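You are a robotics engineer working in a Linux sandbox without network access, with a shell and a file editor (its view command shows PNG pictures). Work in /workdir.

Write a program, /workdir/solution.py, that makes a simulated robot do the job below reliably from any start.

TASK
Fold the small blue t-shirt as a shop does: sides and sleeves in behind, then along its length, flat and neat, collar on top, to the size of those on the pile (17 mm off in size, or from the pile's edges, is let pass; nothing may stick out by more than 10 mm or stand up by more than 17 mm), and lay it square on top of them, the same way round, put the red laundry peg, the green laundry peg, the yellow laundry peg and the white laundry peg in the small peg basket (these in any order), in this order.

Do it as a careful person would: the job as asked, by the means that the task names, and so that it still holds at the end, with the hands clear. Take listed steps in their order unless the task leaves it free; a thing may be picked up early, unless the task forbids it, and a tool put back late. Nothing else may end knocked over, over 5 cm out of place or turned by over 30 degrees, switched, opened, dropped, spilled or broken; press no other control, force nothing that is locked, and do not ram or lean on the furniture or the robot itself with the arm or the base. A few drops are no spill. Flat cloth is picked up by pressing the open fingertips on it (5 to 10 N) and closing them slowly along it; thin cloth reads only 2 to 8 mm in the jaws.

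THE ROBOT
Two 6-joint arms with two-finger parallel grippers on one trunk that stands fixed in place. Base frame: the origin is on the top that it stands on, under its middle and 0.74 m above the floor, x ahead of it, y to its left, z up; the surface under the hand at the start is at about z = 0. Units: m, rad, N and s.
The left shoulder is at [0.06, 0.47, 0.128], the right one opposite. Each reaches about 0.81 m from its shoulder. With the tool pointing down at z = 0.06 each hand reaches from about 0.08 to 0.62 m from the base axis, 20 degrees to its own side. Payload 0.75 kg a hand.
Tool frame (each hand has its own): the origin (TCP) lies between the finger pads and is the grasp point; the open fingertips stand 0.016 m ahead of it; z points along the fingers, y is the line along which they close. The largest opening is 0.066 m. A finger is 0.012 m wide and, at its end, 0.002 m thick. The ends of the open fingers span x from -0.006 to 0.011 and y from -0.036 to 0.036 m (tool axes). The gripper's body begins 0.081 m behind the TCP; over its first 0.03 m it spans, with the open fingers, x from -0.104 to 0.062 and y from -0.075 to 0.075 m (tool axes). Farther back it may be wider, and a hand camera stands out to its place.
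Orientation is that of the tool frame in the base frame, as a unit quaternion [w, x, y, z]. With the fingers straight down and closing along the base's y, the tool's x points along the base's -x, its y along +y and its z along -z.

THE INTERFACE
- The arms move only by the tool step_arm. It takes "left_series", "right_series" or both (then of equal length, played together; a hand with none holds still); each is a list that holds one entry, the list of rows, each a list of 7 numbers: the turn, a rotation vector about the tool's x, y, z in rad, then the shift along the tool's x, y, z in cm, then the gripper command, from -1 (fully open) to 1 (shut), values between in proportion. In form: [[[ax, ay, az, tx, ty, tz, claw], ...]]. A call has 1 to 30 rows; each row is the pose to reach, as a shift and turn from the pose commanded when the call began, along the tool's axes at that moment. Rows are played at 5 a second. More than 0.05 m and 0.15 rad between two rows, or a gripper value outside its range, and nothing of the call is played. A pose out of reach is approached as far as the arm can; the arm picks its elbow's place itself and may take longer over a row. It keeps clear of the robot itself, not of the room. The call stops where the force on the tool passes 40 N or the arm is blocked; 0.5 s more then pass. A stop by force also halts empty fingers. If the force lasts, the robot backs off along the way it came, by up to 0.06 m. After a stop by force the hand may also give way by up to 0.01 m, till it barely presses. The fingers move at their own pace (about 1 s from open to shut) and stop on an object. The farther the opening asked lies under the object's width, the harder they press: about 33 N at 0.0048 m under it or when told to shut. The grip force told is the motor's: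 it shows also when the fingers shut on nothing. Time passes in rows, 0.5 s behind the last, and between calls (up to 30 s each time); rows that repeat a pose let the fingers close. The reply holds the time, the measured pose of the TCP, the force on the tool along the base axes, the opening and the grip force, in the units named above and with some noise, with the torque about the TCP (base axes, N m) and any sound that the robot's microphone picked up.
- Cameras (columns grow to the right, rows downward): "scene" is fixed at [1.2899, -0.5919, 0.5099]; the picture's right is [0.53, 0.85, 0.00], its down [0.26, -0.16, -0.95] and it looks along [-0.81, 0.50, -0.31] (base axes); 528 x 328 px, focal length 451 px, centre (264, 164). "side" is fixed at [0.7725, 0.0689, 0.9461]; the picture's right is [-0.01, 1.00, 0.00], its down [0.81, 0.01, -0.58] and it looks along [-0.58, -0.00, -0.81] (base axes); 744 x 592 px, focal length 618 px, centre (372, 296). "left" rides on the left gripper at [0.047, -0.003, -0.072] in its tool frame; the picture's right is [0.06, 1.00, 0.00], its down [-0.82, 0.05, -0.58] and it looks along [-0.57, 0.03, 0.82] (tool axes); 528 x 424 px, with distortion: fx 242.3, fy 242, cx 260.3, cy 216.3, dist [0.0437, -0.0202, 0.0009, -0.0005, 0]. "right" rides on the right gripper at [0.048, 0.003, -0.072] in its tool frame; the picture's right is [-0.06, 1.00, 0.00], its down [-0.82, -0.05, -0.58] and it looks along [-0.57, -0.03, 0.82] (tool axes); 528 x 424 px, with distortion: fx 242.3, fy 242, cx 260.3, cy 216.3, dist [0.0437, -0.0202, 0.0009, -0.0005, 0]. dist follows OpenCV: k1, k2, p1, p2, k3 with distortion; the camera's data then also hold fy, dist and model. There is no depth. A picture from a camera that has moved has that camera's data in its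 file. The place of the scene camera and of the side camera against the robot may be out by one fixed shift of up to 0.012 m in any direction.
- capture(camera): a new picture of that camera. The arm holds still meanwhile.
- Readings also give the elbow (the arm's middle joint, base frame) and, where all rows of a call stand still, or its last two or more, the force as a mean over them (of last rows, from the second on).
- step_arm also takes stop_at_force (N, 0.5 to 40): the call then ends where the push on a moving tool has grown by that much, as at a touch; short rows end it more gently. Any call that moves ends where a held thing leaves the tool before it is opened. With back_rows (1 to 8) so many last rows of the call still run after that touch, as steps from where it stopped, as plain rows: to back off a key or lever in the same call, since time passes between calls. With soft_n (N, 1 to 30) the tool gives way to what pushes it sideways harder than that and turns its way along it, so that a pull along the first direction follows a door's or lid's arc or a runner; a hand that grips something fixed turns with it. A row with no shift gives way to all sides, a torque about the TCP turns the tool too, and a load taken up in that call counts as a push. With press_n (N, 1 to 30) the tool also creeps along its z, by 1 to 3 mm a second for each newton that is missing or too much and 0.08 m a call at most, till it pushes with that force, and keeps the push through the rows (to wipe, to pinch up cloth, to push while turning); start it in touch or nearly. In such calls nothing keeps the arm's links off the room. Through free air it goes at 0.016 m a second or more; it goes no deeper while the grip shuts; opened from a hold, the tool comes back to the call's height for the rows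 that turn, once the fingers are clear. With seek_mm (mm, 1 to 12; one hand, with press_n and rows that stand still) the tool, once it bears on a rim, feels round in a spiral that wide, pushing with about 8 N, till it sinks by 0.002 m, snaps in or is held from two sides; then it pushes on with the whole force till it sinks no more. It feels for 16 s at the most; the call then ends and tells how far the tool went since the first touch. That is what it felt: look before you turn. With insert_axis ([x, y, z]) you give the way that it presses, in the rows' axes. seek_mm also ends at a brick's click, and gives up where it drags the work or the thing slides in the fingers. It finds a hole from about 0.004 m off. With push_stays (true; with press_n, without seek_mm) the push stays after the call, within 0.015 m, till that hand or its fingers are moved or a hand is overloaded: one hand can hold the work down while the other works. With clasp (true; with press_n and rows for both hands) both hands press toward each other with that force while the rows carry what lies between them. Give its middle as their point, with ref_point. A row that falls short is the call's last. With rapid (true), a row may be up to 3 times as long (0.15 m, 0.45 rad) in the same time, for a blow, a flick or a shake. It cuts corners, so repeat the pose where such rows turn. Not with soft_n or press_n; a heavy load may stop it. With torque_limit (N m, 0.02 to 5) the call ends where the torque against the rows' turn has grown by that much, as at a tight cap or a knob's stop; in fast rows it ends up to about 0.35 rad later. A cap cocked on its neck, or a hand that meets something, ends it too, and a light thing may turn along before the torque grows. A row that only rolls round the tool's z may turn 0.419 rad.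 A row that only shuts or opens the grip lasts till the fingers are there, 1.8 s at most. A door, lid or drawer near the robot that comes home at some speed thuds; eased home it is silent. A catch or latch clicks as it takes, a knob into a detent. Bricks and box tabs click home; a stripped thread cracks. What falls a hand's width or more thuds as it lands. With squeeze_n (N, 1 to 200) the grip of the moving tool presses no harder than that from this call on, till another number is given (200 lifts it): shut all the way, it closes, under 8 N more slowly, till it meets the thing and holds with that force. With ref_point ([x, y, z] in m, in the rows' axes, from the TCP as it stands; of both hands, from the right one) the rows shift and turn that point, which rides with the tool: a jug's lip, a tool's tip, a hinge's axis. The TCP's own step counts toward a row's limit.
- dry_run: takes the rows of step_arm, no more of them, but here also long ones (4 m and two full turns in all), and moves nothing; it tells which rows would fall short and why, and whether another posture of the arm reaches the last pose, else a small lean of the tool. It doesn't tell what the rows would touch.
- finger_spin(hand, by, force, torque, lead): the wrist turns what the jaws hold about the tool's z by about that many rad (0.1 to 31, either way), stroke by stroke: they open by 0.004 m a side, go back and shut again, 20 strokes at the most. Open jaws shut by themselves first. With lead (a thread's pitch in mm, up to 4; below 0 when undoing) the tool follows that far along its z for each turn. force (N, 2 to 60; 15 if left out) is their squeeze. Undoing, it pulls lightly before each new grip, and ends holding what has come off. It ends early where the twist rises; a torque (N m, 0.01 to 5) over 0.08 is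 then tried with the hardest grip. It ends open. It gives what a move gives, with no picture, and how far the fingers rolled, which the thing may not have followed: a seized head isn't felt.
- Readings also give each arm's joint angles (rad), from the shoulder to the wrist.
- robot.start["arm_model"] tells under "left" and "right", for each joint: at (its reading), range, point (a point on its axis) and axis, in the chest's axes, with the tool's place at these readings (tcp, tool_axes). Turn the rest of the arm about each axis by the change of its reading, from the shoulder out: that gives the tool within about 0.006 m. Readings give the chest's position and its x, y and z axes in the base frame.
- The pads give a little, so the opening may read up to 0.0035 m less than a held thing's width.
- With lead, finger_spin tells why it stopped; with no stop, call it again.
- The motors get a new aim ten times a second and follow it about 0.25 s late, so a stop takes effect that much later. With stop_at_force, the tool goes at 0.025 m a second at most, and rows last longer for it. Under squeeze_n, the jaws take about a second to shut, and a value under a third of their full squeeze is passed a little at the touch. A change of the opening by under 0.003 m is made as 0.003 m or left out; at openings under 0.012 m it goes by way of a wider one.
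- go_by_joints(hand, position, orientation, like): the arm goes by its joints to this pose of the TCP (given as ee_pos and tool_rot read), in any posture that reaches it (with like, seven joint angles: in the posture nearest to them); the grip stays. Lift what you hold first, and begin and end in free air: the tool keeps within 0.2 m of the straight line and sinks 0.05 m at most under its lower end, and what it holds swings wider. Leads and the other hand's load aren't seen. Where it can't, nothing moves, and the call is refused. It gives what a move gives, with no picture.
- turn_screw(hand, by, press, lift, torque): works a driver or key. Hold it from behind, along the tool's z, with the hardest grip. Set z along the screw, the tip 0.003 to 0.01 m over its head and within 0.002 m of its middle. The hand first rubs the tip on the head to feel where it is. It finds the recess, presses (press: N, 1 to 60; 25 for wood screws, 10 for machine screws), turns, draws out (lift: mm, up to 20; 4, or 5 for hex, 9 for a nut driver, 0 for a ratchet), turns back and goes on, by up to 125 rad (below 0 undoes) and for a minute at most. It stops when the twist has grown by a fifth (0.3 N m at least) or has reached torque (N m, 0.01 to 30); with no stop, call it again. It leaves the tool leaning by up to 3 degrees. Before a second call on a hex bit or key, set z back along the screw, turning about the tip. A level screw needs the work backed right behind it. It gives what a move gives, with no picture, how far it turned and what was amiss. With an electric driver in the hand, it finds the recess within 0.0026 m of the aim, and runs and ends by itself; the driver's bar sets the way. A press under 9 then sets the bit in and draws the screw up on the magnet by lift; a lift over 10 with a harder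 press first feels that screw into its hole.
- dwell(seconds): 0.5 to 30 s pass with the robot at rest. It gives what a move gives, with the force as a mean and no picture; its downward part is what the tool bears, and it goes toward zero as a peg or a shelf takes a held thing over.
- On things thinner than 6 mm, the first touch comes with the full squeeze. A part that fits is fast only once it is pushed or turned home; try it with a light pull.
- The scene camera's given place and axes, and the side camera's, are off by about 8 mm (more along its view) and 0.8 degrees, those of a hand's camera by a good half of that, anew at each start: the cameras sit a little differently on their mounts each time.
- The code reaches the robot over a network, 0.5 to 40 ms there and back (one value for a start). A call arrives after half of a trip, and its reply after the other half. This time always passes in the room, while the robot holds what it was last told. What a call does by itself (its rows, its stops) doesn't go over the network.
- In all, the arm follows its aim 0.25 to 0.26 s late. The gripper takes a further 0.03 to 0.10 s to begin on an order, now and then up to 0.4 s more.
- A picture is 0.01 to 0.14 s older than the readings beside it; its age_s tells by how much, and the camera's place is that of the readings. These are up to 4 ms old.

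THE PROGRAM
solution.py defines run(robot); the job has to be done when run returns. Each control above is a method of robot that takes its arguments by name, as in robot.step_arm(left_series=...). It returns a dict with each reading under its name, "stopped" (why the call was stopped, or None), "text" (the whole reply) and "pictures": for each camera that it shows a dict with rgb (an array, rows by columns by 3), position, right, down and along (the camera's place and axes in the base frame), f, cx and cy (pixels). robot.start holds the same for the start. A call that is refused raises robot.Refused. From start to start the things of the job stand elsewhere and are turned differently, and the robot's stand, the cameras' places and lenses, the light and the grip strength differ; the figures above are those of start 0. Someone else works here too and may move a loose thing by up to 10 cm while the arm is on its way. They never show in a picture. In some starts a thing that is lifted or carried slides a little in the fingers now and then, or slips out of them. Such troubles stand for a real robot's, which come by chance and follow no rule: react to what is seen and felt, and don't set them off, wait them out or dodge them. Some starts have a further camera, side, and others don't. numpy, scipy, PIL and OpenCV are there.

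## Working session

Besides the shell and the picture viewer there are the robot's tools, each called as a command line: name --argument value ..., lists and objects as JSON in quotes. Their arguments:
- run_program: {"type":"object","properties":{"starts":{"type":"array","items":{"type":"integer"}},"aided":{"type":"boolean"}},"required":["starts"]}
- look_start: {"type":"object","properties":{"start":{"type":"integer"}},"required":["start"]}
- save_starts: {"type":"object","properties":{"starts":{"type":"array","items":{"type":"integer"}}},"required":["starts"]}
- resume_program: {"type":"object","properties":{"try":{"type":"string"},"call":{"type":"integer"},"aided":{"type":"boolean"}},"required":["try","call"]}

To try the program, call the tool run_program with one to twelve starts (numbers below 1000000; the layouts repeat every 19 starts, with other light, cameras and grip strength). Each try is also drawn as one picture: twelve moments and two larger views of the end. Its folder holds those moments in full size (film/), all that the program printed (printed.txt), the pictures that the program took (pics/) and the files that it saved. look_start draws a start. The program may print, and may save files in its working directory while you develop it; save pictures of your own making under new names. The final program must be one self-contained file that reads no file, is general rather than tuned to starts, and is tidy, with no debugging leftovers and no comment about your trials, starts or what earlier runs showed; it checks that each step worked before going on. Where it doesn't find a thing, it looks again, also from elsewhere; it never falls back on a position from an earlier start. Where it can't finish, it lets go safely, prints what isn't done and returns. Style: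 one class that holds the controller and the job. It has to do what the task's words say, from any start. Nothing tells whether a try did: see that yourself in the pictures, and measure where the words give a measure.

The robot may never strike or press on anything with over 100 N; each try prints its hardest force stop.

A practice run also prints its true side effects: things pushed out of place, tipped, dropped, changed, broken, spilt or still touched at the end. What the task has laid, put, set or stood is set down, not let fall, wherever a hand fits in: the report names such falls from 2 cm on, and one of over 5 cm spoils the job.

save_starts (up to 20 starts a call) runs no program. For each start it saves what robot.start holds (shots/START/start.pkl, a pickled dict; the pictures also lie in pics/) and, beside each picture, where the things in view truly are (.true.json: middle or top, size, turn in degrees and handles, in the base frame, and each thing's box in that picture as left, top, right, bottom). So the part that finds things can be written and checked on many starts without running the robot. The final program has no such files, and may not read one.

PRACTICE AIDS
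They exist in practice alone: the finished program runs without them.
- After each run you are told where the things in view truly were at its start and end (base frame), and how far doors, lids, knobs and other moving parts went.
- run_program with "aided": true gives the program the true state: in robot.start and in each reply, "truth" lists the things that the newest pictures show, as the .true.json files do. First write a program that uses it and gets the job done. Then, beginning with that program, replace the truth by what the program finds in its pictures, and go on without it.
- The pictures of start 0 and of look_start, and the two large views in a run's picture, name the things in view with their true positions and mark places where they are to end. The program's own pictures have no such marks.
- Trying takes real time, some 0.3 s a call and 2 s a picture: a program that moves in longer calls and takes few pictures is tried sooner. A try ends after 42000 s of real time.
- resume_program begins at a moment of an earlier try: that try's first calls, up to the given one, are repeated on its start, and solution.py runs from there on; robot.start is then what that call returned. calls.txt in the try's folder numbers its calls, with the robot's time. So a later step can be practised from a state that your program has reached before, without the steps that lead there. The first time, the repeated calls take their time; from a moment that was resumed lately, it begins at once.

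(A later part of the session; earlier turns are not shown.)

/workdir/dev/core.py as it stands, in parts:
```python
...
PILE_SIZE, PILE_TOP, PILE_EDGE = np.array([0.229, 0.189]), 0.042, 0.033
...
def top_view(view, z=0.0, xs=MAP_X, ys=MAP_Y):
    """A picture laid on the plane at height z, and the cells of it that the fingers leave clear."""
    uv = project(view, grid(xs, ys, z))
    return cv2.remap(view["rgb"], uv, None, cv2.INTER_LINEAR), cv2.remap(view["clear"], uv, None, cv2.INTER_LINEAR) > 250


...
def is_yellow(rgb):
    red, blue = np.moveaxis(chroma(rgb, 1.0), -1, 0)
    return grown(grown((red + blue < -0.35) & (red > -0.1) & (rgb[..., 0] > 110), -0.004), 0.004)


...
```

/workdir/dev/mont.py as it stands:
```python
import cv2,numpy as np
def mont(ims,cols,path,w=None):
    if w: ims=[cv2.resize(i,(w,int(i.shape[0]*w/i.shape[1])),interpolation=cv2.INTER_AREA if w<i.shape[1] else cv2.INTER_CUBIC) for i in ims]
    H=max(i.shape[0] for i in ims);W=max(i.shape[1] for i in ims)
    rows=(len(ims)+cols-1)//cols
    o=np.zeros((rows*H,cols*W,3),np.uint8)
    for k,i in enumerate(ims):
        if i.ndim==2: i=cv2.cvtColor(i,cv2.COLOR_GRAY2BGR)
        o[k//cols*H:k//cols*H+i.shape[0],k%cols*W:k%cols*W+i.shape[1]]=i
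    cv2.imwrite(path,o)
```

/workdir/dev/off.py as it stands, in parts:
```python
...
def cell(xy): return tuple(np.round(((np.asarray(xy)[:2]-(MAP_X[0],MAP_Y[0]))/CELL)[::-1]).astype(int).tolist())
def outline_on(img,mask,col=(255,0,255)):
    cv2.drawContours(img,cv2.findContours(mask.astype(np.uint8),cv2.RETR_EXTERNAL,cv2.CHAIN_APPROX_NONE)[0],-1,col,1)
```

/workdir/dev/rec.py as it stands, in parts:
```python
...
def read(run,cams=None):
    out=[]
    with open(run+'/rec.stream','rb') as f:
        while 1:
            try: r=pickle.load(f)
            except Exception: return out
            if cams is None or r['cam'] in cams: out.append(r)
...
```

View /workdir/dev/a1.png

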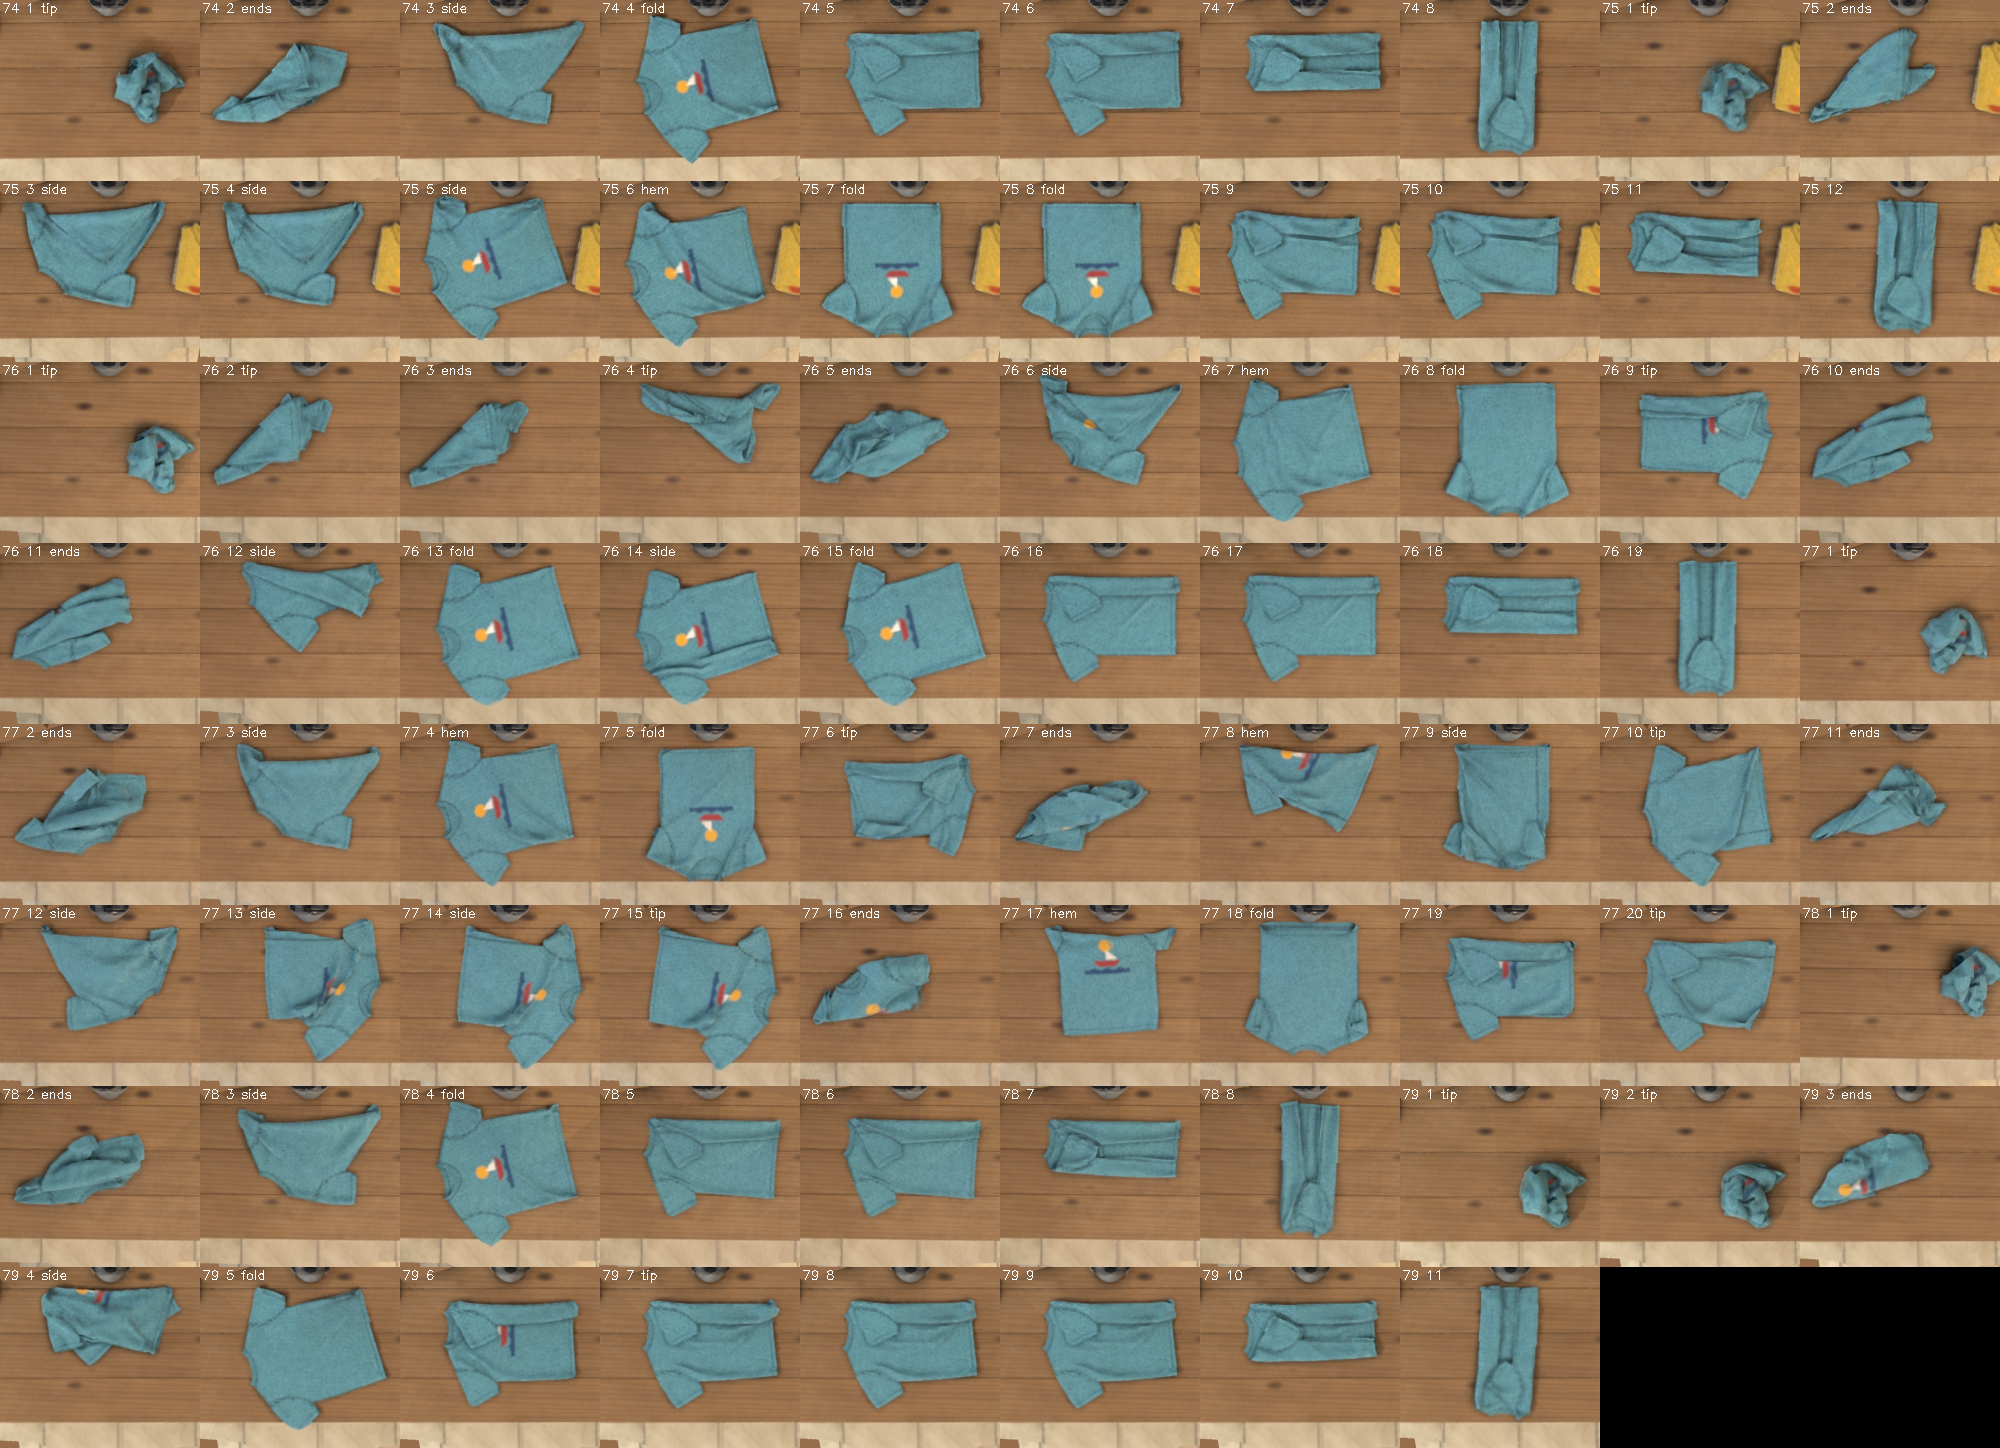

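View /workdir/dev/a2.png

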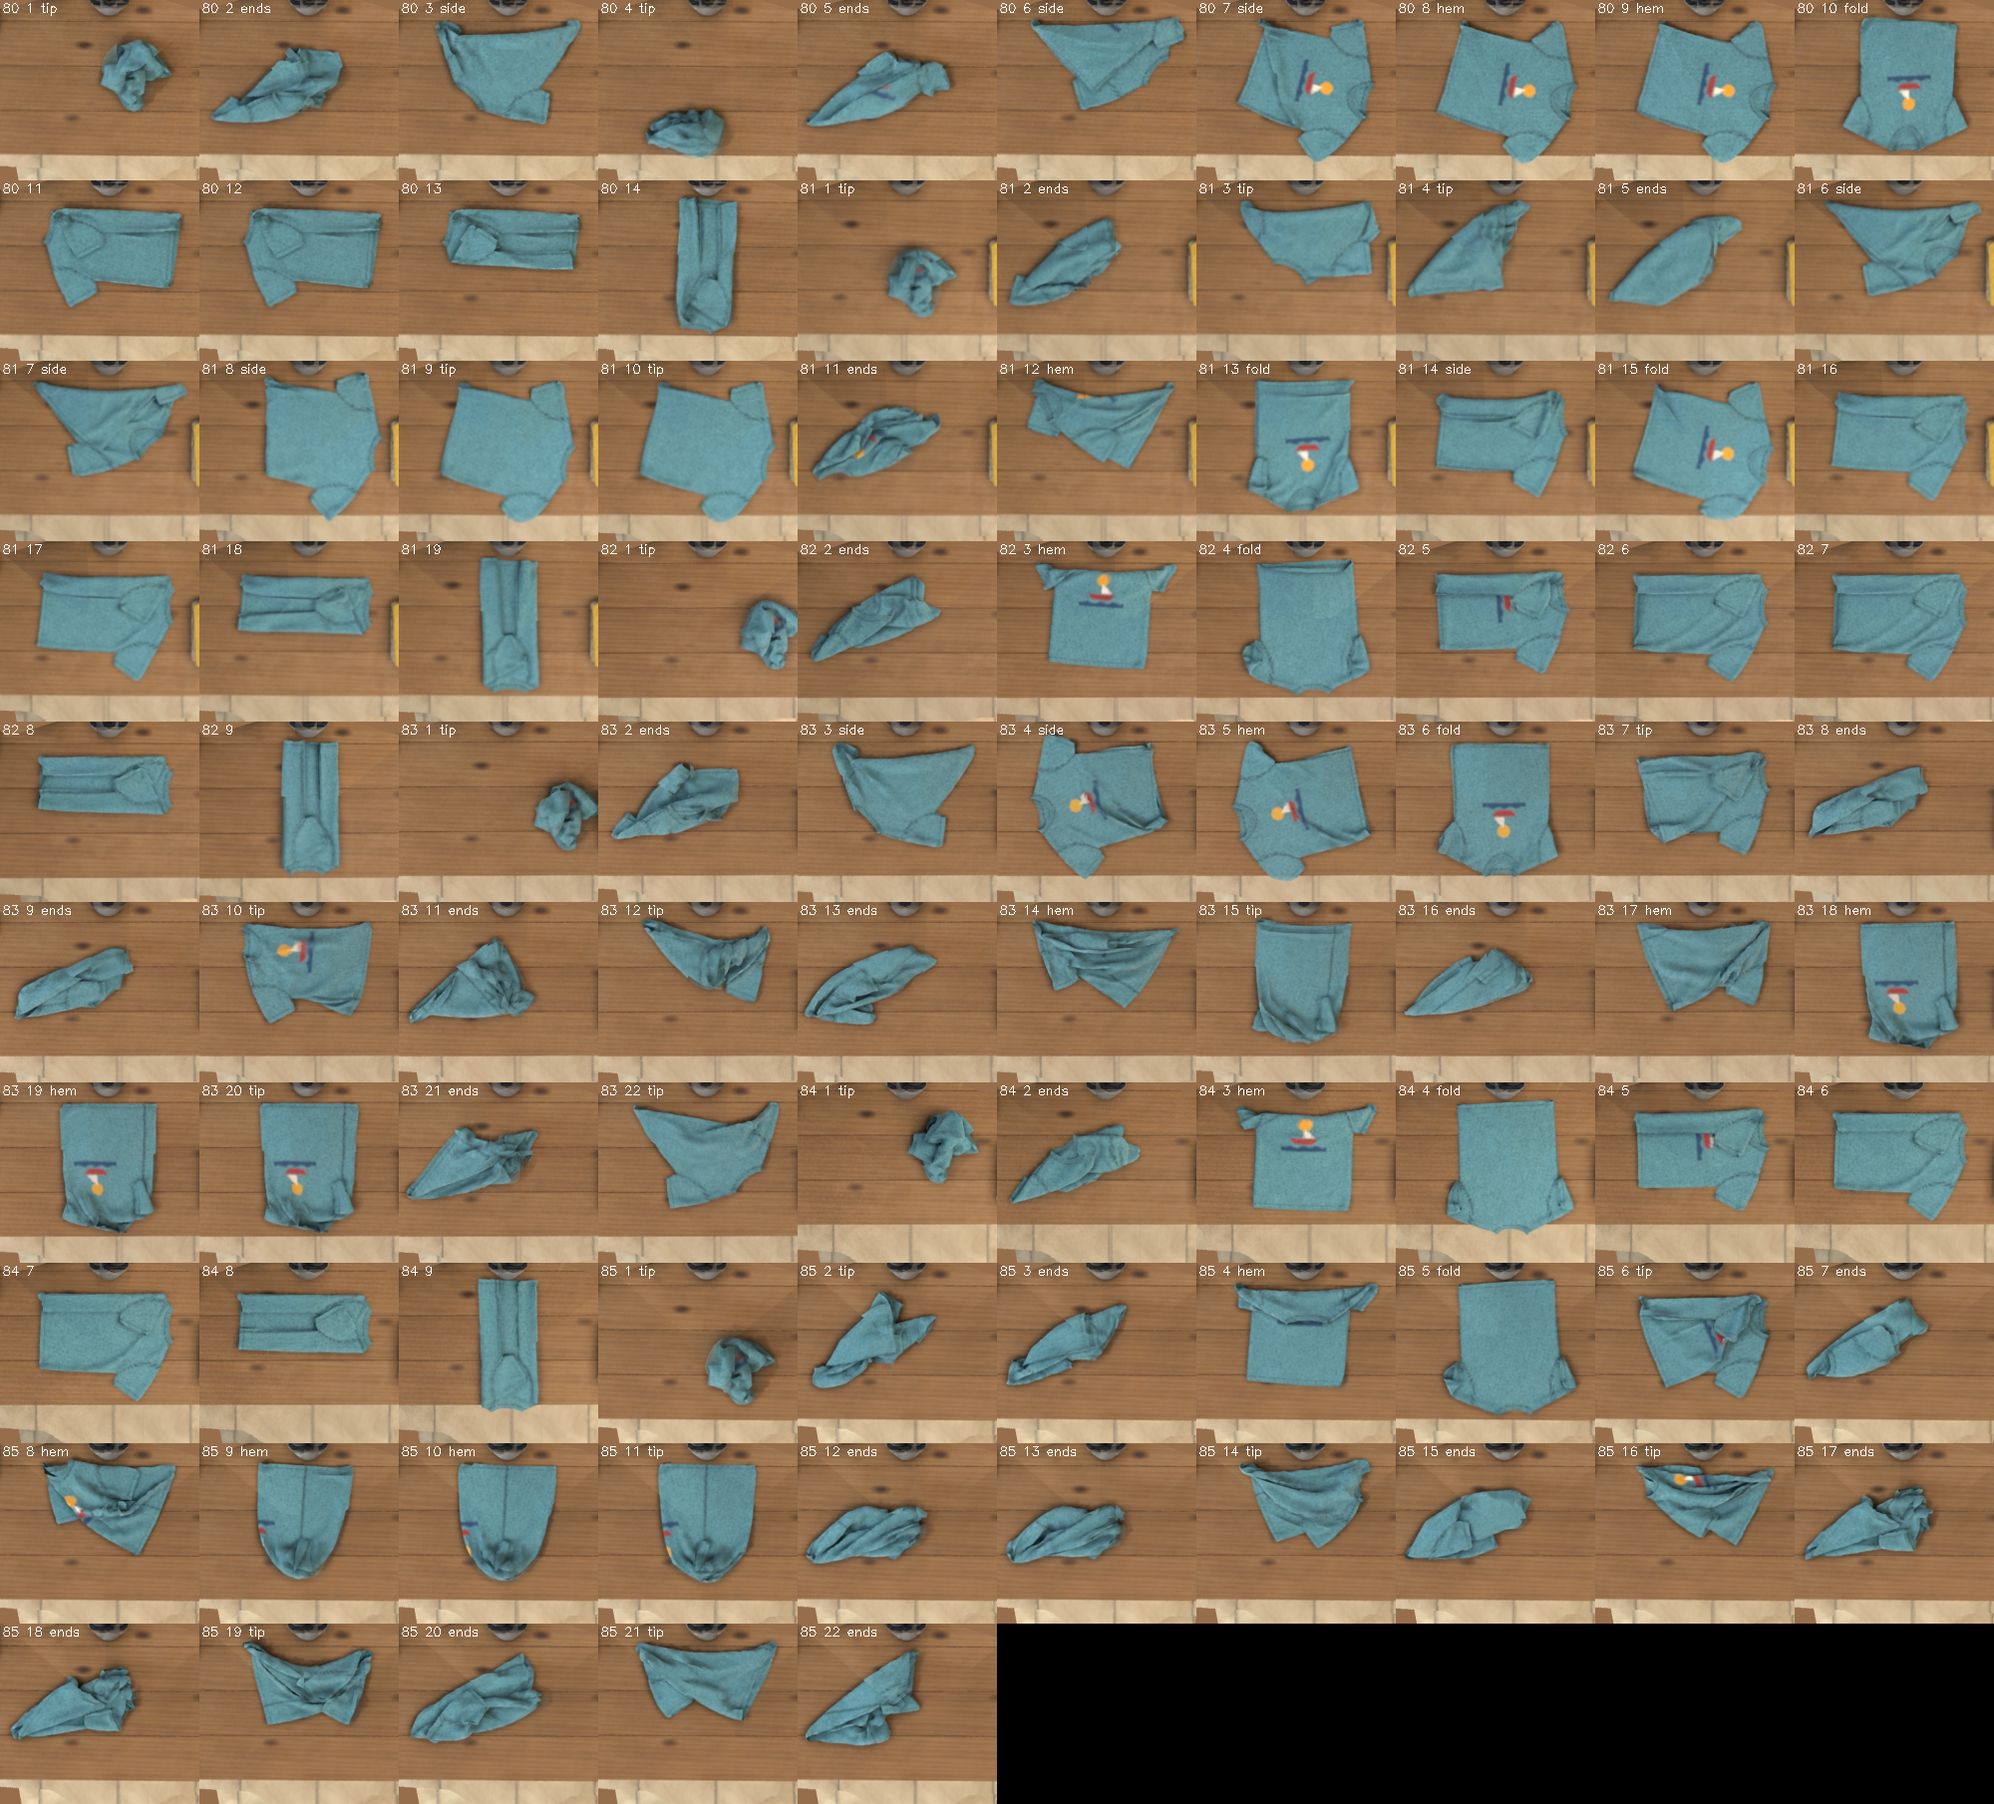

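```bash
cd /workdir/dev; cat off.py rec.py v.py cv.py hm.py; grep -n -A60 '>> fetch_pile1' ../runs/025_start74/log.txt | cut -c1-170 | head -120
```

```text
import sys,pickle,time; sys.path.insert(0,'/workdir/dev')
from core import *
from mont import mont
np.set_printoptions(precision=3,suppress=True,linewidth=200)
def placed(view,errors):
    e=errors[view['hand']]; p,rot=pose_of(view['hand'],view['joints']+e[:6])
    return dict(view,position=p+rot.apply(view['lens']+e[6:9]),axes=(rot*Rot.from_rotvec(e[9:])).as_matrix()@view['mount'])
def load_old(run,cal=None):
    d=pickle.load(open(f'/workdir/runs/{run}/rec.pkl','rb')); c=pickle.load(open(f'/workdir/runs/{cal or run}/rec.pkl','rb'))
    def prep(V): return [dict(placed(dict(v,lens=v['lens']-(v['lens'][2]>-.08)*FINGERTIP*UP),d['errors']),clear=d['clear'][v['hand']]) for v in V]
    C=prep(c['views']); g={h:colour_cast([v for v in C if v['hand']==h]) for h in HANDS}
    return [balanced(v,g[v['hand']]) for v in prep(d['views'])],d
def cell(xy): return tuple(np.round(((np.asarray(xy)[:2]-(MAP_X[0],MAP_Y[0]))/CELL)[::-1]).astype(int).tolist())
def outline_on(img,mask,col=(255,0,255)):
    cv2.drawContours(img,cv2.findContours(mask.astype(np.uint8),cv2.RETR_EXTERNAL,cv2.CHAIN_APPROX_NONE)[0],-1,col,1)
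import pickle,glob,re
def read(run,cams=None):
    out=[]
    with open(run+'/rec.stream','rb') as f:
        while 1:
            try: r=pickle.load(f)
            except Exception: return out
            if cams is None or r['cam'] in cams: out.append(r)
def runs(g): return sorted([f[:-11] for x in g.split(',') for f in glob.glob('/workdir/runs/'+x+'/rec.stream')],key=lambda f:[int(x) for x in re.findall(r'\d+',f)])
import sys,glob,json,os;sys.path.insert(0,'/workdir/dev')
from mont import *
from lib import topview,project
def load(f):
    p=json.load(open(f[:-4]+'.json'))
    p={k:(np.array(v) if isinstance(v,list) else v) for k,v in p.items()}
    p['rgb']=cv2.imread(f)[:,:,::-1].copy(); return p
def blue(rgb):
    h=cv2.cvtColor(rgb,cv2.COLOR_RGB2HSV); return (h[...,0]>88)&(h[...,0]<108)&(h[...,1]>75)&(h[...,2]>40)
def crop(rgb,size=400,pad=25):
    n,l,s,c=cv2.connectedComponentsWithStats(blue(rgb).astype(np.uint8))
    if n<2: return cv2.resize(rgb,(size,size))
    x,y,w,h,_=s[1+np.argmax(s[1:,4])]; r=max(w,h)/2+pad; k=size/(2*r)
    return cv2.warpAffine(rgb,np.array([[k,0,size/2-k*(x+w/2)],[0,k,size/2-k*(y+h/2)]]),(size,size),flags=cv2.INTER_CUBIC)
if __name__=='__main__':
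    # v.py mode cols size globs...   mode: c crop, f full, t top view
    mode,cols,size=sys.argv[1],int(sys.argv[2]),int(sys.argv[3]); ims=[]
    for g in sys.argv[4:]:
        for f in sorted(glob.glob('/workdir/runs/'+g+'.png'),key=lambda f:[int(x) if x.isdigit() else x for x in __import__('re').split(r'(\d+)',f)]):
            if mode=='f': i=cv2.imread(f)[:,:,::-1]; i=cv2.resize(i,(size,i.shape[0]*size//i.shape[1]),interpolation=cv2.INTER_AREA if size<i.shape[1] else cv2.INTER_CUBIC)
            elif mode=='c': i=crop(cv2.imread(f)[:,:,::-1].copy(),size)
            else:
                res=.9/size; i=topview(load(f),0.005,res,-.05,.6,-.35,.55)
                for x in np.arange(0,.6,.1):
                    for y in np.arange(-.3,.55,.1): cv2.circle(i,(int((y+.35)/res),int((x+.05)/res)),2 if abs(y)>.01 else 3,(255,255,255),-1)
            i=i[:,:,::-1].copy(); cv2.putText(i,f[14:-4].replace('start','').replace('/pics',''),(3,14),0,.45,(0,0,255),1); ims.append(i)
    mont(ims,cols,'/workdir/dev/a.png')
# cv.py size runs tags : raw close views after a mark
import sys; sys.path.insert(0,'/workdir/dev')
from off import *
import rec as REC
size=int(sys.argv[1]); tags=sys.argv[3].split(','); ims=[]
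for run in REC.runs(sys.argv[2]):
    cur=None
    for r in REC.read(run,('mark','view')):
        if r['cam']=='mark': cur=r['tag']; k=0
        elif cur in tags:
            i=r['pic']['rgb'][:,:,::-1]; i=cv2.resize(i,(size,size*i.shape[0]//i.shape[1]),interpolation=cv2.INTER_AREA); cv2.putText(i,run.split('start')[1]+cur,(2,12),0,.42,(255,255,255),1); ims.append(i)
mont(ims,4,'/workdir/dev/a.png')
# hm.py runs tags : plane-sweep height maps from the close views
import sys; sys.path.insert(0,'/workdir/dev')
from off import *
import rec as REC
def heights(views,c,zs,r=.15,win=9):
    xs,ys=np.arange(c[0]-r,c[0]+r,CELL),np.arange(c[1]-r,c[1]+r,CELL); costs=[]; pics=[]
    for z in zs:
        F=[];S=[];P=[]
        for v in views:
            p,s=top_view(v,z,xs,ys); g=np.log(p.astype(np.float32)+8); g=cv2.GaussianBlur(g,(0,0),.7)-cv2.GaussianBlur(g,(0,0),4)
            g/=np.sqrt(cv2.GaussianBlur((g*g).sum(-1),(0,0),4)+1e-4)[...,None]; F.append(g); S.append(grown(s,-.008)); P.append(p)
        F=np.array(F); S=np.array(S)[...,None].astype(np.float32); n=S.sum(0); m=(F*S).sum(0)/np.maximum(n,1)
        var=(((F-m)**2*S).sum(0)/np.maximum(n-1,1)).sum(-1); var[n[...,0]<2]=.8
        costs.append(cv2.GaussianBlur(var,(0,0),win/2.5)); pics.append((np.array(P)*S).sum(0)/np.maximum(n,1))
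    k=cv2.medianBlur(np.argmin(costs,0).astype(np.uint8),5)
    return zs[k],np.take_along_axis(np.array(pics),k[None,...,None],0)[0].astype(np.uint8)
if __name__=='__main__':
    tags=sys.argv[2].split(','); ims=[]
    for run in REC.runs(sys.argv[1]):
        cur=None; G={}
        for r in REC.read(run,('mark','view')):
            if r['cam']=='mark': cur=r['tag']
            elif cur in tags: G.setdefault(cur,[]).append(r)
        for t,R in G.items():
            V=[r['pic'] for r in R]; c=points_of(silhouette(V[:1],.05 if t.startswith('stack') else .02,is_blue,np.ones((len(MAP_X),len(MAP_Y)),bool))).mean(0)
            base=.042*t.startswith('stack'); H,P=heights(V,c,np.arange(-.004,base+.056,.0015))
            col=cv2.applyColorMap(np.clip((H-base)/.05*255,0,255).astype(np.uint8),cv2.COLORMAP_TURBO); b=grown(is_blue(P),-.006)
            a,col=[cv2.resize(i,None,fx=1.6,fy=1.6) for i in (P[:,:,::-1],col)]
            cv2.putText(a,f"{run.split('/')[-1]} {t} "+str(np.round(np.percentile(H[b]-base,[10,50,90,99])*1000).astype(int)),(2,12),0,.4,(255,255,255),1); ims+=[a,col]
    mont(ims,int(sys.argv[3]) if len(sys.argv)>3 else 6,'/workdir/dev/a.png')
260:>> fetch_pile1 t=395.0 real=1843 #270 (frame[184,1]@-3.5 [236,193])
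261->> locate_pile2 t=395.0 real=1843 #270 ()
262-#271 step t 396.8 r0   rapid | r [302,-359,266] e[2,1,1] F[-1.4,-0.8,-0.8] w65.8 
263-#272 step t 399.5 r2   rapid | l [266,560,300] e[0,1,0] F[-7.1,-4.9,-8.2] w66.0 
264->> locate_pile3 t=399.5 real=1846 #273 (is_yellow)
265-#274 step t 400.3 r1   rapid | r [302,-359,266] e[2,1,1] F[-0.8,-0.3,0.3] w65.8 
266-#275 step t 401.4 r1   rapid | l [266,560,301] e[0,1,1] F[-5.8,-4.7,-6.0] w66.0 
267->> push_pile1 t=401.4 real=1848 #276 (frame[446,235]@0.0 [0,-1000])
268-#277 step t 403.2 r1   rapid | l [280,703,120] e[-2,1,0] F[-6.2,-10.0,-2.0] w66.0 | r [302,-359,266] e[2,1,1] F[-0.2,0.0,0.2] w65.8 
269-#278 step t 404.6 r1    | l [281,704,21] e[-2,2,-1] F[2.5,3.5,5.5] w66.0 
270-#279 step t 411.1 r10    | l [439,334,10] e[2,0,0] F[-11.6,3.0,1.6] w66.0 
271-#280 step t 412.4 r1    | l [439,364,116] e[2,-1,-4] F[-2.1,-0.5,-7.8] w66.0 
272->> locate_pile4 t=412.4 real=1861 #280 (is_yellow)
273-#281 step t 413.1 r0   rapid | r [302,-359,266] e[2,1,1] F[0.5,-0.3,0.4] w65.8 
274-#282 step t 414.9 r1   rapid | l [387,272,299] e[1,0,-1] F[-12.1,8.0,-12.5] w66.0 
275-#284 step t 416.3 r1   rapid | l [325,289,360] e[0,0,0] F[12.0,-7.0,11.4] w66.0 
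276->> push_pile2 t=416.3 real=1865 #285 (frame[446,235]@0.0 [1000,0])
277-#286 step t 417.7 r1   rapid | l [249,244,124] e[0,2,4] F[1.2,-0.3,5.9] w66.0 | r [302,-359,266] e[2,1,1] F[-0.9,-0.2,0.1] w65.8 
278-#287 step t 419.0 r1    | l [247,241,23] e[-1,-2,1] F[0.1,-2.5,6.6] w66.0 
279-#288 step t 421.2 r3    | l [327,212,8] e[1,2,-2] F[-7.7,9.6,0.1] w66.0 
280-#289 step t 422.5 r1    | l [298,212,118] e[1,2,-2] F[0.9,0.5,-7.7] w66.0 
281->> locate_pile5 t=422.5 real=1871 #289 (is_yellow)
282-#290 step t 423.2 r0   rapid | r [302,-359,266] e[2,1,1] F[0.1,0.5,-0.7] w65.8 
283-#291 step t 424.7 r1   rapid | l [388,273,299] e[1,2,-1] F[-14.6,7.1,-13.1] w66.0 
284->> locate_pile6 t=424.7 real=1873 #292 (is_yellow)
285-#293 step t 425.5 r1   rapid | r [302,-359,266] e[2,1,1] F[0.3,-0.7,0.5] w65.8 
286-#294 step t 426.7 r1   rapid | l [394,270,299] e[1,2,-1] F[-14.4,7.4,-12.9] w66.0 
287->> push_pile3 t=426.7 real=1875 #295 (frame[446,1]@0.0 [0,-1000])
288-#296 step t 428.3 r1   rapid | l [463,361,117] e[-1,2,-3] F[3.9,-0.4,5.5] w66.0 | r [302,-359,266] e[2,1,1] F[-0.3,-0.1,-0.1] w65.8 
289-#297 step t 429.6 r1    | l [465,361,20] e[1,2,-2] F[4.0,0.0,5.0] w66.0 
290-#298 step t 434.1 r7    | l [436,100,9] e[1,-1,-1] F[-13.1,8.7,1.4] w66.0 
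291-#299 step t 435.4 r1    | l [436,130,113] e[0,-1,-7] F[-2.3,0.6,-7.4] w66.0 
292->> locate_pile7 t=435.4 real=1885 #299 (is_yellow)
293-#300 step t 436.2 r0   rapid | r [302,-359,265] e[2,1,0] F[-0.4,-0.9,0.1] w65.8 
294-#301 step t 437.7 r1   rapid | l [404,56,296] e[2,2,-4] F[-11.0,14.7,-12.9] w66.0 
295-#303 step t 438.9 r1   rapid | l [424,33,351] e[4,0,-9] F[-0.1,1.6,-4.9] w66.0 
296-#305 step t 440.1 r1   rapid | l [433,22,297] e[0,3,-3] F[1.9,-3.1,7.4] w66.0 
297-#307 step t 441.3 r1   rapid | l [466,9,354] e[2,3,-6] F[-3.6,3.1,-5.8] w66.0 
298-!! locate_pile7: Hitch the pile is not in full view
299-#309 SNAP x10 c[191,1,12] top0.032 open0.29 oc[[115,-33,6],[121,47,8],[193,69,10],[143,53,23]] n[0.074,0.012,0.002]
300-!! fetch_pile1: Hitch the pile is not in full view
301-fetch_pile: the pile is not in full view
302->> let_go1 t=441.3 real=1893 #309 ()
303-#310 step t 442.3 r1    | l [466,8,355] e[2,3,-5] F[7.7,-10.0,8.0] w66.0 | r [302,-360,263] e[2,0,-2] F[5.1,2.8,5.4] w65.8 
304-#311 SNAP let_go1 c[191,1,12] top0.032 open0.29 oc[[115,-33,6],[121,47,8],[193,69,10],[143,53,23]] n[0.074,0.012,0.002]
305->> fetch_pile2 t=442.3 real=1895 #311 (frame[184,1]@-3.5 [236,193])
306->> locate_pile8 t=442.3 real=1895 #311 (is_yellow)
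307-#312 step t 443.1 r1   rapid | r [302,-360,263] e[2,0,-2] F[5.2,1.7,5.7] w65.8 
308-#313 step t 444.4 r1   rapid | l [405,54,292] e[3,0,-8] F[12.8,-14.6,7.7] w66.0 
309-#315 step t 445.6 r1   rapid | l [423,34,352] e[3,0,-8] F[0.3,-2.2,-4.7] w66.0 
310-#317 step t 446.9 r1   rapid | l [435,23,296] e[3,2,-4] F[1.4,-2.2,7.9] w66.0 
311-#319 step t 448.1 r1   rapid | l [467,8,355] e[4,2,-5] F[-5.9,5.5,-7.9] w66.0 
312-!! locate_pile8: Hitch the pile is not in full view
313-#321 SNAP x11 c[191,1,12] top0.032 open0.29 oc[[115,-33,6],[121,47,8],[193,69,10],[143,53,23]] n[0.074,0.012,0.002]
314-!! fetch_pile2: Hitch the pile is not in full view
315-fetch_pile: the pile is not in full view
316->> let_go2 t=448.1 real=1902 #321 ()
317-#322 step t 449.1 r1    | l [468,8,355] e[6,3,-5] F[10.0,-9.8,9.7] w66.0 | r [301,-360,263] e[1,0,-2] F[4.0,2.2,5.9] w65.8 
318-#323 SNAP let_go2 c[191,1,12] top0.032 open0.29 oc[[115,-33,6],[121,47,8],[193,69,10],[143,53,23]] n[0.074,0.012,0.002]
319->> fetch_pile3 t=449.1 real=1904 #323 (frame[184,1]@-3.5 [236,193])
320->> locate_pile9 t=449.1 real=1904 #323 (is_yellow)
```

```bash
cd /workdir/dev; cat > t30.py <<'E'
from off import *
import rec as REC
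R=REC.read('/workdir/runs/025_start74',('view',))
ims=[]
for r in R:
    if r['tag'] in ('283','285','302','304','306','308'):
        v=r['pic']; p,s=top_view(v,PILE_EDGE); p=p.copy(); m=is_yellow(p)&s; outline_on(p,m)
        a,b=cell((.1,-.3)),cell((.68,.4)); ims+=[cv2.resize(v['rgb'][:,:,::-1],(400,321)),cv2.resize(p[a[1]:b[1],a[0]:b[0],::-1],(388,321))]
mont(ims,4,'/workdir/dev/a.png')
E
python t30.py; grep -h -B1 -A3 'push_pile' ../runs/025_start82/log.txt | cut -c1-150 | head -40; grep -h 'push_pile\|fetch_pile1 ' ../runs/025_start*/log.txt | cut -c1-110 | grep -v '!!\|^push\|^fetch'
```

```text
#268 step t 404.4 r1   rapid | l [244,545,300] e[-1,0,0] F[-4.5,-3.3,-6.1] w65.4 
>> push_pile1 t=404.4 real=2002 #269 (frame[444,235]@0.0 [0,-1000])
#270 step t 405.9 r1   rapid | l [328,706,123] e[1,1,3] F[-9.0,-9.8,-4.3] w65.4 | r [303,-362,266] e[3,-2,1] F[-1.4,-0.5,-0.8] w65.4 
#271 step t 407.2 r1    | l [327,706,24] e[0,1,2] F[3.3,2.6,4.0] w65.4 
#272 step t 413.3 r9    | l [348,335,8] e[1,0,-2] F[-8.6,3.1,3.5] w65.4 
--
#277 step t 419.1 r1   rapid | l [230,304,361] e[2,4,1] F[6.3,-6.3,8.7] w65.4 
>> push_pile2 t=419.1 real=2018 #278 (frame[444,235]@0.0 [1000,0])
!! push_pile2: Hitch the pile's side is out of reach
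#279 SNAP x10 c[194,4,13] top0.034 open0.29 oc[[115,-23,11],[130,42,5],[127,-25,17],[208,-65,10]] n[0.077,-0.005,0.002]
!! fetch_pile1: Hitch the pile's side is out of reach
fetch_pile: the pile's side is out of reach
--
#283 step t 422.0 r1   rapid | l [210,308,302] e[-1,3,2] F[6.9,-4.8,9.0] w65.4 
>> push_pile3 t=422.0 real=2022 #284 (frame[444,235]@0.0 [1000,0])
!! push_pile3: Hitch the pile's side is out of reach
#285 SNAP x11 c[194,4,13] top0.034 open0.29 oc[[115,-23,11],[130,42,5],[127,-25,17],[208,-65,10]] n[0.077,-0.005,0.002]
!! fetch_pile2: Hitch the pile's side is out of reach
fetch_pile: the pile's side is out of reach
--
#289 step t 425.1 r1   rapid | l [209,307,302] e[-1,2,2] F[2.3,-3.0,2.9] w65.4 
>> push_pile4 t=425.1 real=2025 #290 (frame[444,235]@0.0 [1000,0])
!! push_pile4: Hitch the pile's side is out of reach
#291 SNAP x12 c[194,4,13] top0.034 open0.29 oc[[115,-23,11],[130,42,5],[127,-25,17],[208,-65,10]] n[0.077,-0.005,0.002]
!! fetch_pile3: Hitch the pile's side is out of reach
fetch_pile: the pile's side is out of reach
--
#295 step t 428.0 r1   rapid | l [210,308,301] e[0,3,1] F[4.8,-6.8,9.1] w65.4 
>> push_pile5 t=428.0 real=2029 #296 (frame[444,235]@0.0 [1000,0])
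!! push_pile5: Hitch the pile's side is out of reach
#297 SNAP x13 c[194,4,13] top0.034 open0.29 oc[[115,-23,11],[130,42,5],[127,-25,17],[208,-65,10]] n[0.077,-0.005,0.002]
!! fetch_pile4: Hitch the pile's side is out of reach
fetch_pile: the pile's side is out of reach
--
  File "/workdir/dev/core.py", line 1146, in move_pile
    self.push_pile(goal, -np.sign(miss[axis]) * np.eye(2)[axis])
    ~~~~~~~~~~~~~~^^^^^^^^^^^^^^^^^^^^^^^^^^^^^^^^^^^^^^^^^^^^^^
  File "/workdir/dev/devx.py", line 23, in g
    try: r=f(*a,**k)
           ~^^^^^^^^
>> fetch_pile1 t=395.0 real=1843 #270 (frame[184,1]@-3.5 [236,193])
>> push_pile1 t=401.4 real=1848 #276 (frame[446,235]@0.0 [0,-1000])
>> push_pile2 t=416.3 real=1865 #285 (frame[446,235]@0.0 [1000,0])
>> push_pile3 t=426.7 real=1875 #295 (frame[446,1]@0.0 [0,-1000])
>> fetch_pile1 t=449.1 real=2118 #318 (frame[185,-5]@-3.5 [230,209])
>> push_pile1 t=454.8 real=2122 #324 (frame[444,235]@0.0 [0,-1000])
>> push_pile2 t=463.7 real=2130 #331 (frame[444,235]@0.0 [1000,0])
>> push_pile3 t=476.0 real=2144 #341 (frame[444,-5]@0.0 [0,-1000])
>> fetch_pile1 t=613.8 real=2916 #376 (frame[179,-7]@-3.0 [239,193])
>> push_pile1 t=620.4 real=2920 #382 (frame[438,235]@0.0 [0,-1000])
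>> push_pile2 t=633.9 real=2932 #389 (frame[438,235]@0.0 [1000,0])
>> push_pile3 t=643.8 real=2940 #399 (frame[438,-7]@0.0 [0,-1000])
>> fetch_pile1 t=357.8 real=1460 #234 (frame[178,-1]@0.0 [226,192])
>> push_pile1 t=364.3 real=1465 #240 (frame[433,235]@0.0 [0,-1000])
>> push_pile2 t=378.6 real=1481 #249 (frame[433,235]@0.0 [1000,0])
>> push_pile3 t=390.8 real=1494 #259 (frame[433,-1]@0.0 [0,-1000])
>> fetch_pile1 t=385.1 real=1663 #255 (frame[179,2]@0.5 [237,199])
>> push_pile1 t=391.5 real=1667 #261 (frame[439,235]@0.0 [0,-1000])
>> push_pile2 t=405.2 real=1682 #271 (frame[439,2]@0.0 [0,-1000])
>> fetch_pile1 t=551.7 real=2656 #369 (frame[177,2]@0.5 [238,191])
>> push_pile1 t=557.9 real=2659 #375 (frame[440,235]@0.0 [0,-1000])
>> push_pile2 t=570.4 real=2672 #382 (frame[440,235]@0.0 [1000,0])
>> push_pile3 t=581.0 real=2680 #392 (frame[440,2]@0.0 [0,-1000])
>> fetch_pile1 t=594.8 real=2818 #394 (frame[183,3]@5.0 [230,199])
>> push_pile1 t=600.6 real=2822 #400 (frame[438,235]@0.0 [0,-1000])
>> push_pile2 t=612.0 real=2832 #409 (frame[438,235]@0.0 [1000,0])
>> push_pile3 t=623.1 real=2842 #419 (frame[438,3]@0.0 [0,-1000])
>> fetch_pile1 t=397.9 real=1998 #263 (frame[186,7]@-0.5 [232,200])
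>> push_pile1 t=404.4 real=2002 #269 (frame[444,235]@0.0 [0,-1000])
>> push_pile2 t=419.1 real=2018 #278 (frame[444,235]@0.0 [1000,0])
>> push_pile3 t=422.0 real=2022 #284 (frame[444,235]@0.0 [1000,0])
>> push_pile4 t=425.1 real=2025 #290 (frame[444,235]@0.0 [1000,0])
>> push_pile5 t=428.0 real=2029 #296 (frame[444,235]@0.0 [1000,0])
    self.push_pile(goal, -np.sign(miss[axis]) * np.eye(2)[axis])
  File "/workdir/dev/core.py", line 1129, in push_pile
>> fetch_pile1 t=391.0 real=1956 #247 (frame[166,7]@2.0 [240,201])
>> push_pile1 t=397.3 real=1999 #253 (frame[420,235]@0.0 [0,-1000])
>> push_pile2 t=409.4 real=2111 #262 (frame[420,235]@0.0 [1000,0])
>> push_pile3 t=420.8 real=2201 #272 (frame[420,7]@0.0 [0,-1000])
```

View /workdir/dev/a.png

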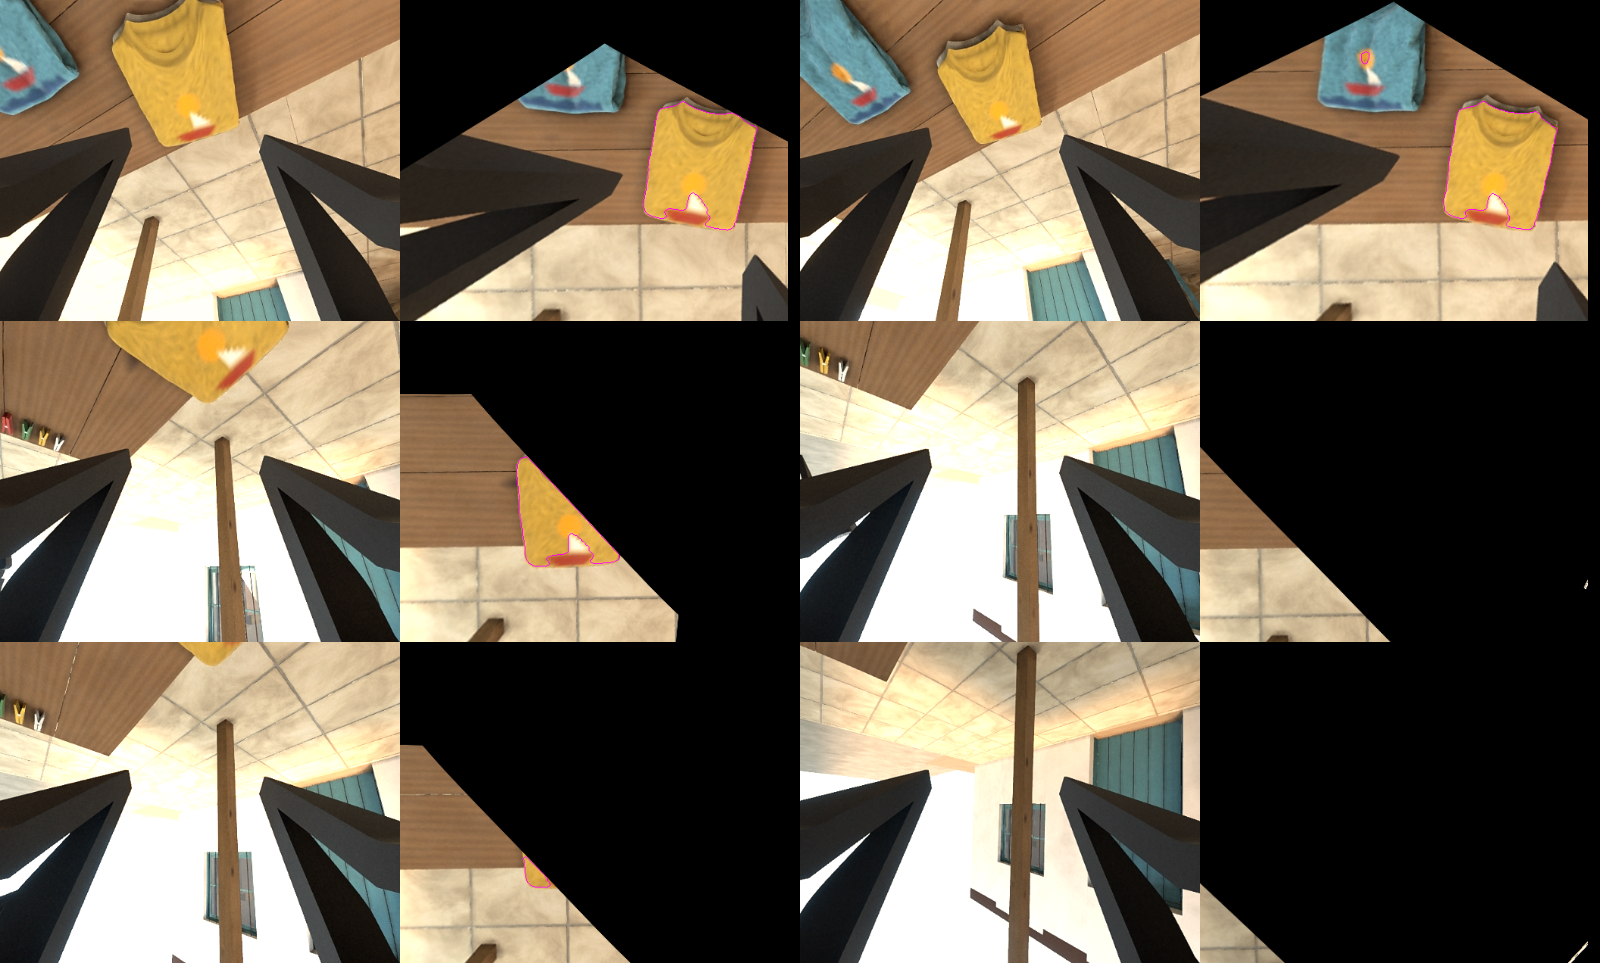

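```bash
cd /workdir/dev; grep -H 'CORNERS\|<< see_packet' ../runs/025_start*/log.txt | sed 's/..\/runs\/025_start//;s/log.txt://' | cut -c1-150; python hm.py '025_start*' packet1,packet2,packet3 8
```

```text
74/CORNERS packet1 [[300,76,16],[95,93,30],[82,-75,27],[286,-102,8]] top 0.039
74/<< see_packet1 (frame[185,-2]@-4.5 [234,191] heights[21,30,38,44,49])
74/CORNERS packet2 [[299,77,17],[95,101,24],[81,-73,27],[286,-100,9]] top 0.034
74/<< see_packet2 (frame[184,0]@-3.5 [235,194] heights[18,26,33,34,58])
74/CORNERS packet3 [[298,77,18],[93,101,22],[80,-73,26],[286,-100,9]] top 0.032
74/<< see_packet3 (frame[184,1]@-3.5 [236,193] heights[21,27,32,34,51])
75/CORNERS packet1 [[302,75,8],[96,92,22],[80,-92,11],[286,-103,20]] top 0.036
75/<< see_packet1 (frame[184,-5]@-3.5 [231,206] heights[20,26,33,36,38])
75/CORNERS packet2 [[302,77,3],[96,93,20],[84,-95,11],[287,-101,20]] top 0.03
75/<< see_packet2 (frame[185,-4]@-3.0 [229,208] heights[20,24,27,33,38])
75/CORNERS packet3 [[303,75,3],[96,93,20],[84,-95,10],[287,-102,17]] top 0.029
75/<< see_packet3 (frame[185,-5]@-3.5 [230,209] heights[18,24,27,28,30])
76/CORNERS packet1 [[301,79,20],[85,87,27],[79,-86,8],[298,-99,12]] top 0.034
76/<< see_packet1 (frame[179,-7]@-3.0 [239,193] heights[15,28,33,34,36])
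78/CORNERS packet1 [[292,-93,16],[286,95,29],[99,91,32],[93,-71,24]] top 0.041
78/<< see_packet1 (frame[180,0]@-2.0 [221,190] heights[24,28,33,38,40])
78/CORNERS packet2 [[292,-93,16],[286,95,29],[98,91,31],[83,-64,27]] top 0.039
78/<< see_packet2 (frame[178,-1]@0.0 [226,192] heights[23,28,32,34,36])
79/CORNERS packet1 [[289,-94,7],[292,93,12],[72,80,23],[94,-94,13]] top 0.033
79/<< see_packet1 (frame[179,2]@0.5 [237,199] heights[20,26,30,33,33])
80/CORNERS packet1 [[281,-92,14],[289,93,15],[86,89,28],[81,-71,13]] top 0.039
80/<< see_packet1 (frame[176,1]@-1.5 [236,191] heights[20,27,34,38,39])
80/CORNERS packet2 [[282,-90,12],[291,93,11],[85,90,27],[81,-74,9]] top 0.036
80/<< see_packet2 (frame[176,2]@0.5 [239,191] heights[18,23,28,33,36])
80/CORNERS packet3 [[285,-89,8],[291,93,11],[85,91,27],[80,-73,10]] top 0.036
80/<< see_packet3 (frame[177,2]@0.5 [238,191] heights[16,21,26,30,32])
81/CORNERS packet1 [[309,-82,10],[283,103,12],[85,85,23],[99,-94,15]] top 0.041
81/<< see_packet1 (frame[184,1]@4.0 [231,195] heights[21,28,36,39,42])
81/CORNERS packet2 [[309,-80,10],[282,106,12],[82,88,21],[93,-89,17]] top 0.033
81/<< see_packet2 (frame[183,3]@5.0 [230,199] heights[20,26,30,32,33])
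82/CORNERS packet1 [[291,-87,28],[294,98,13],[92,103,17],[84,-90,26]] top 0.04
82/<< see_packet1 (frame[187,6]@0.0 [233,199] heights[20,27,36,39,40])
82/CORNERS packet2 [[290,-84,28],[293,98,13],[91,105,14],[81,-89,22]] top 0.034
82/<< see_packet2 (frame[186,7]@-0.5 [232,200] heights[16,24,28,30,32])
84/CORNERS packet1 [[278,-86,9],[278,101,15],[59,85,11],[61,-91,22]] top 0.036
84/<< see_packet1 (frame[165,6]@1.0 [239,200] heights[14,23,28,33,34])
84/CORNERS packet2 [[278,-86,9],[278,101,15],[59,85,9],[60,-92,19]] top 0.032
84/<< see_packet2 (frame[166,7]@2.0 [240,201] heights[14,24,27,30,32])
```

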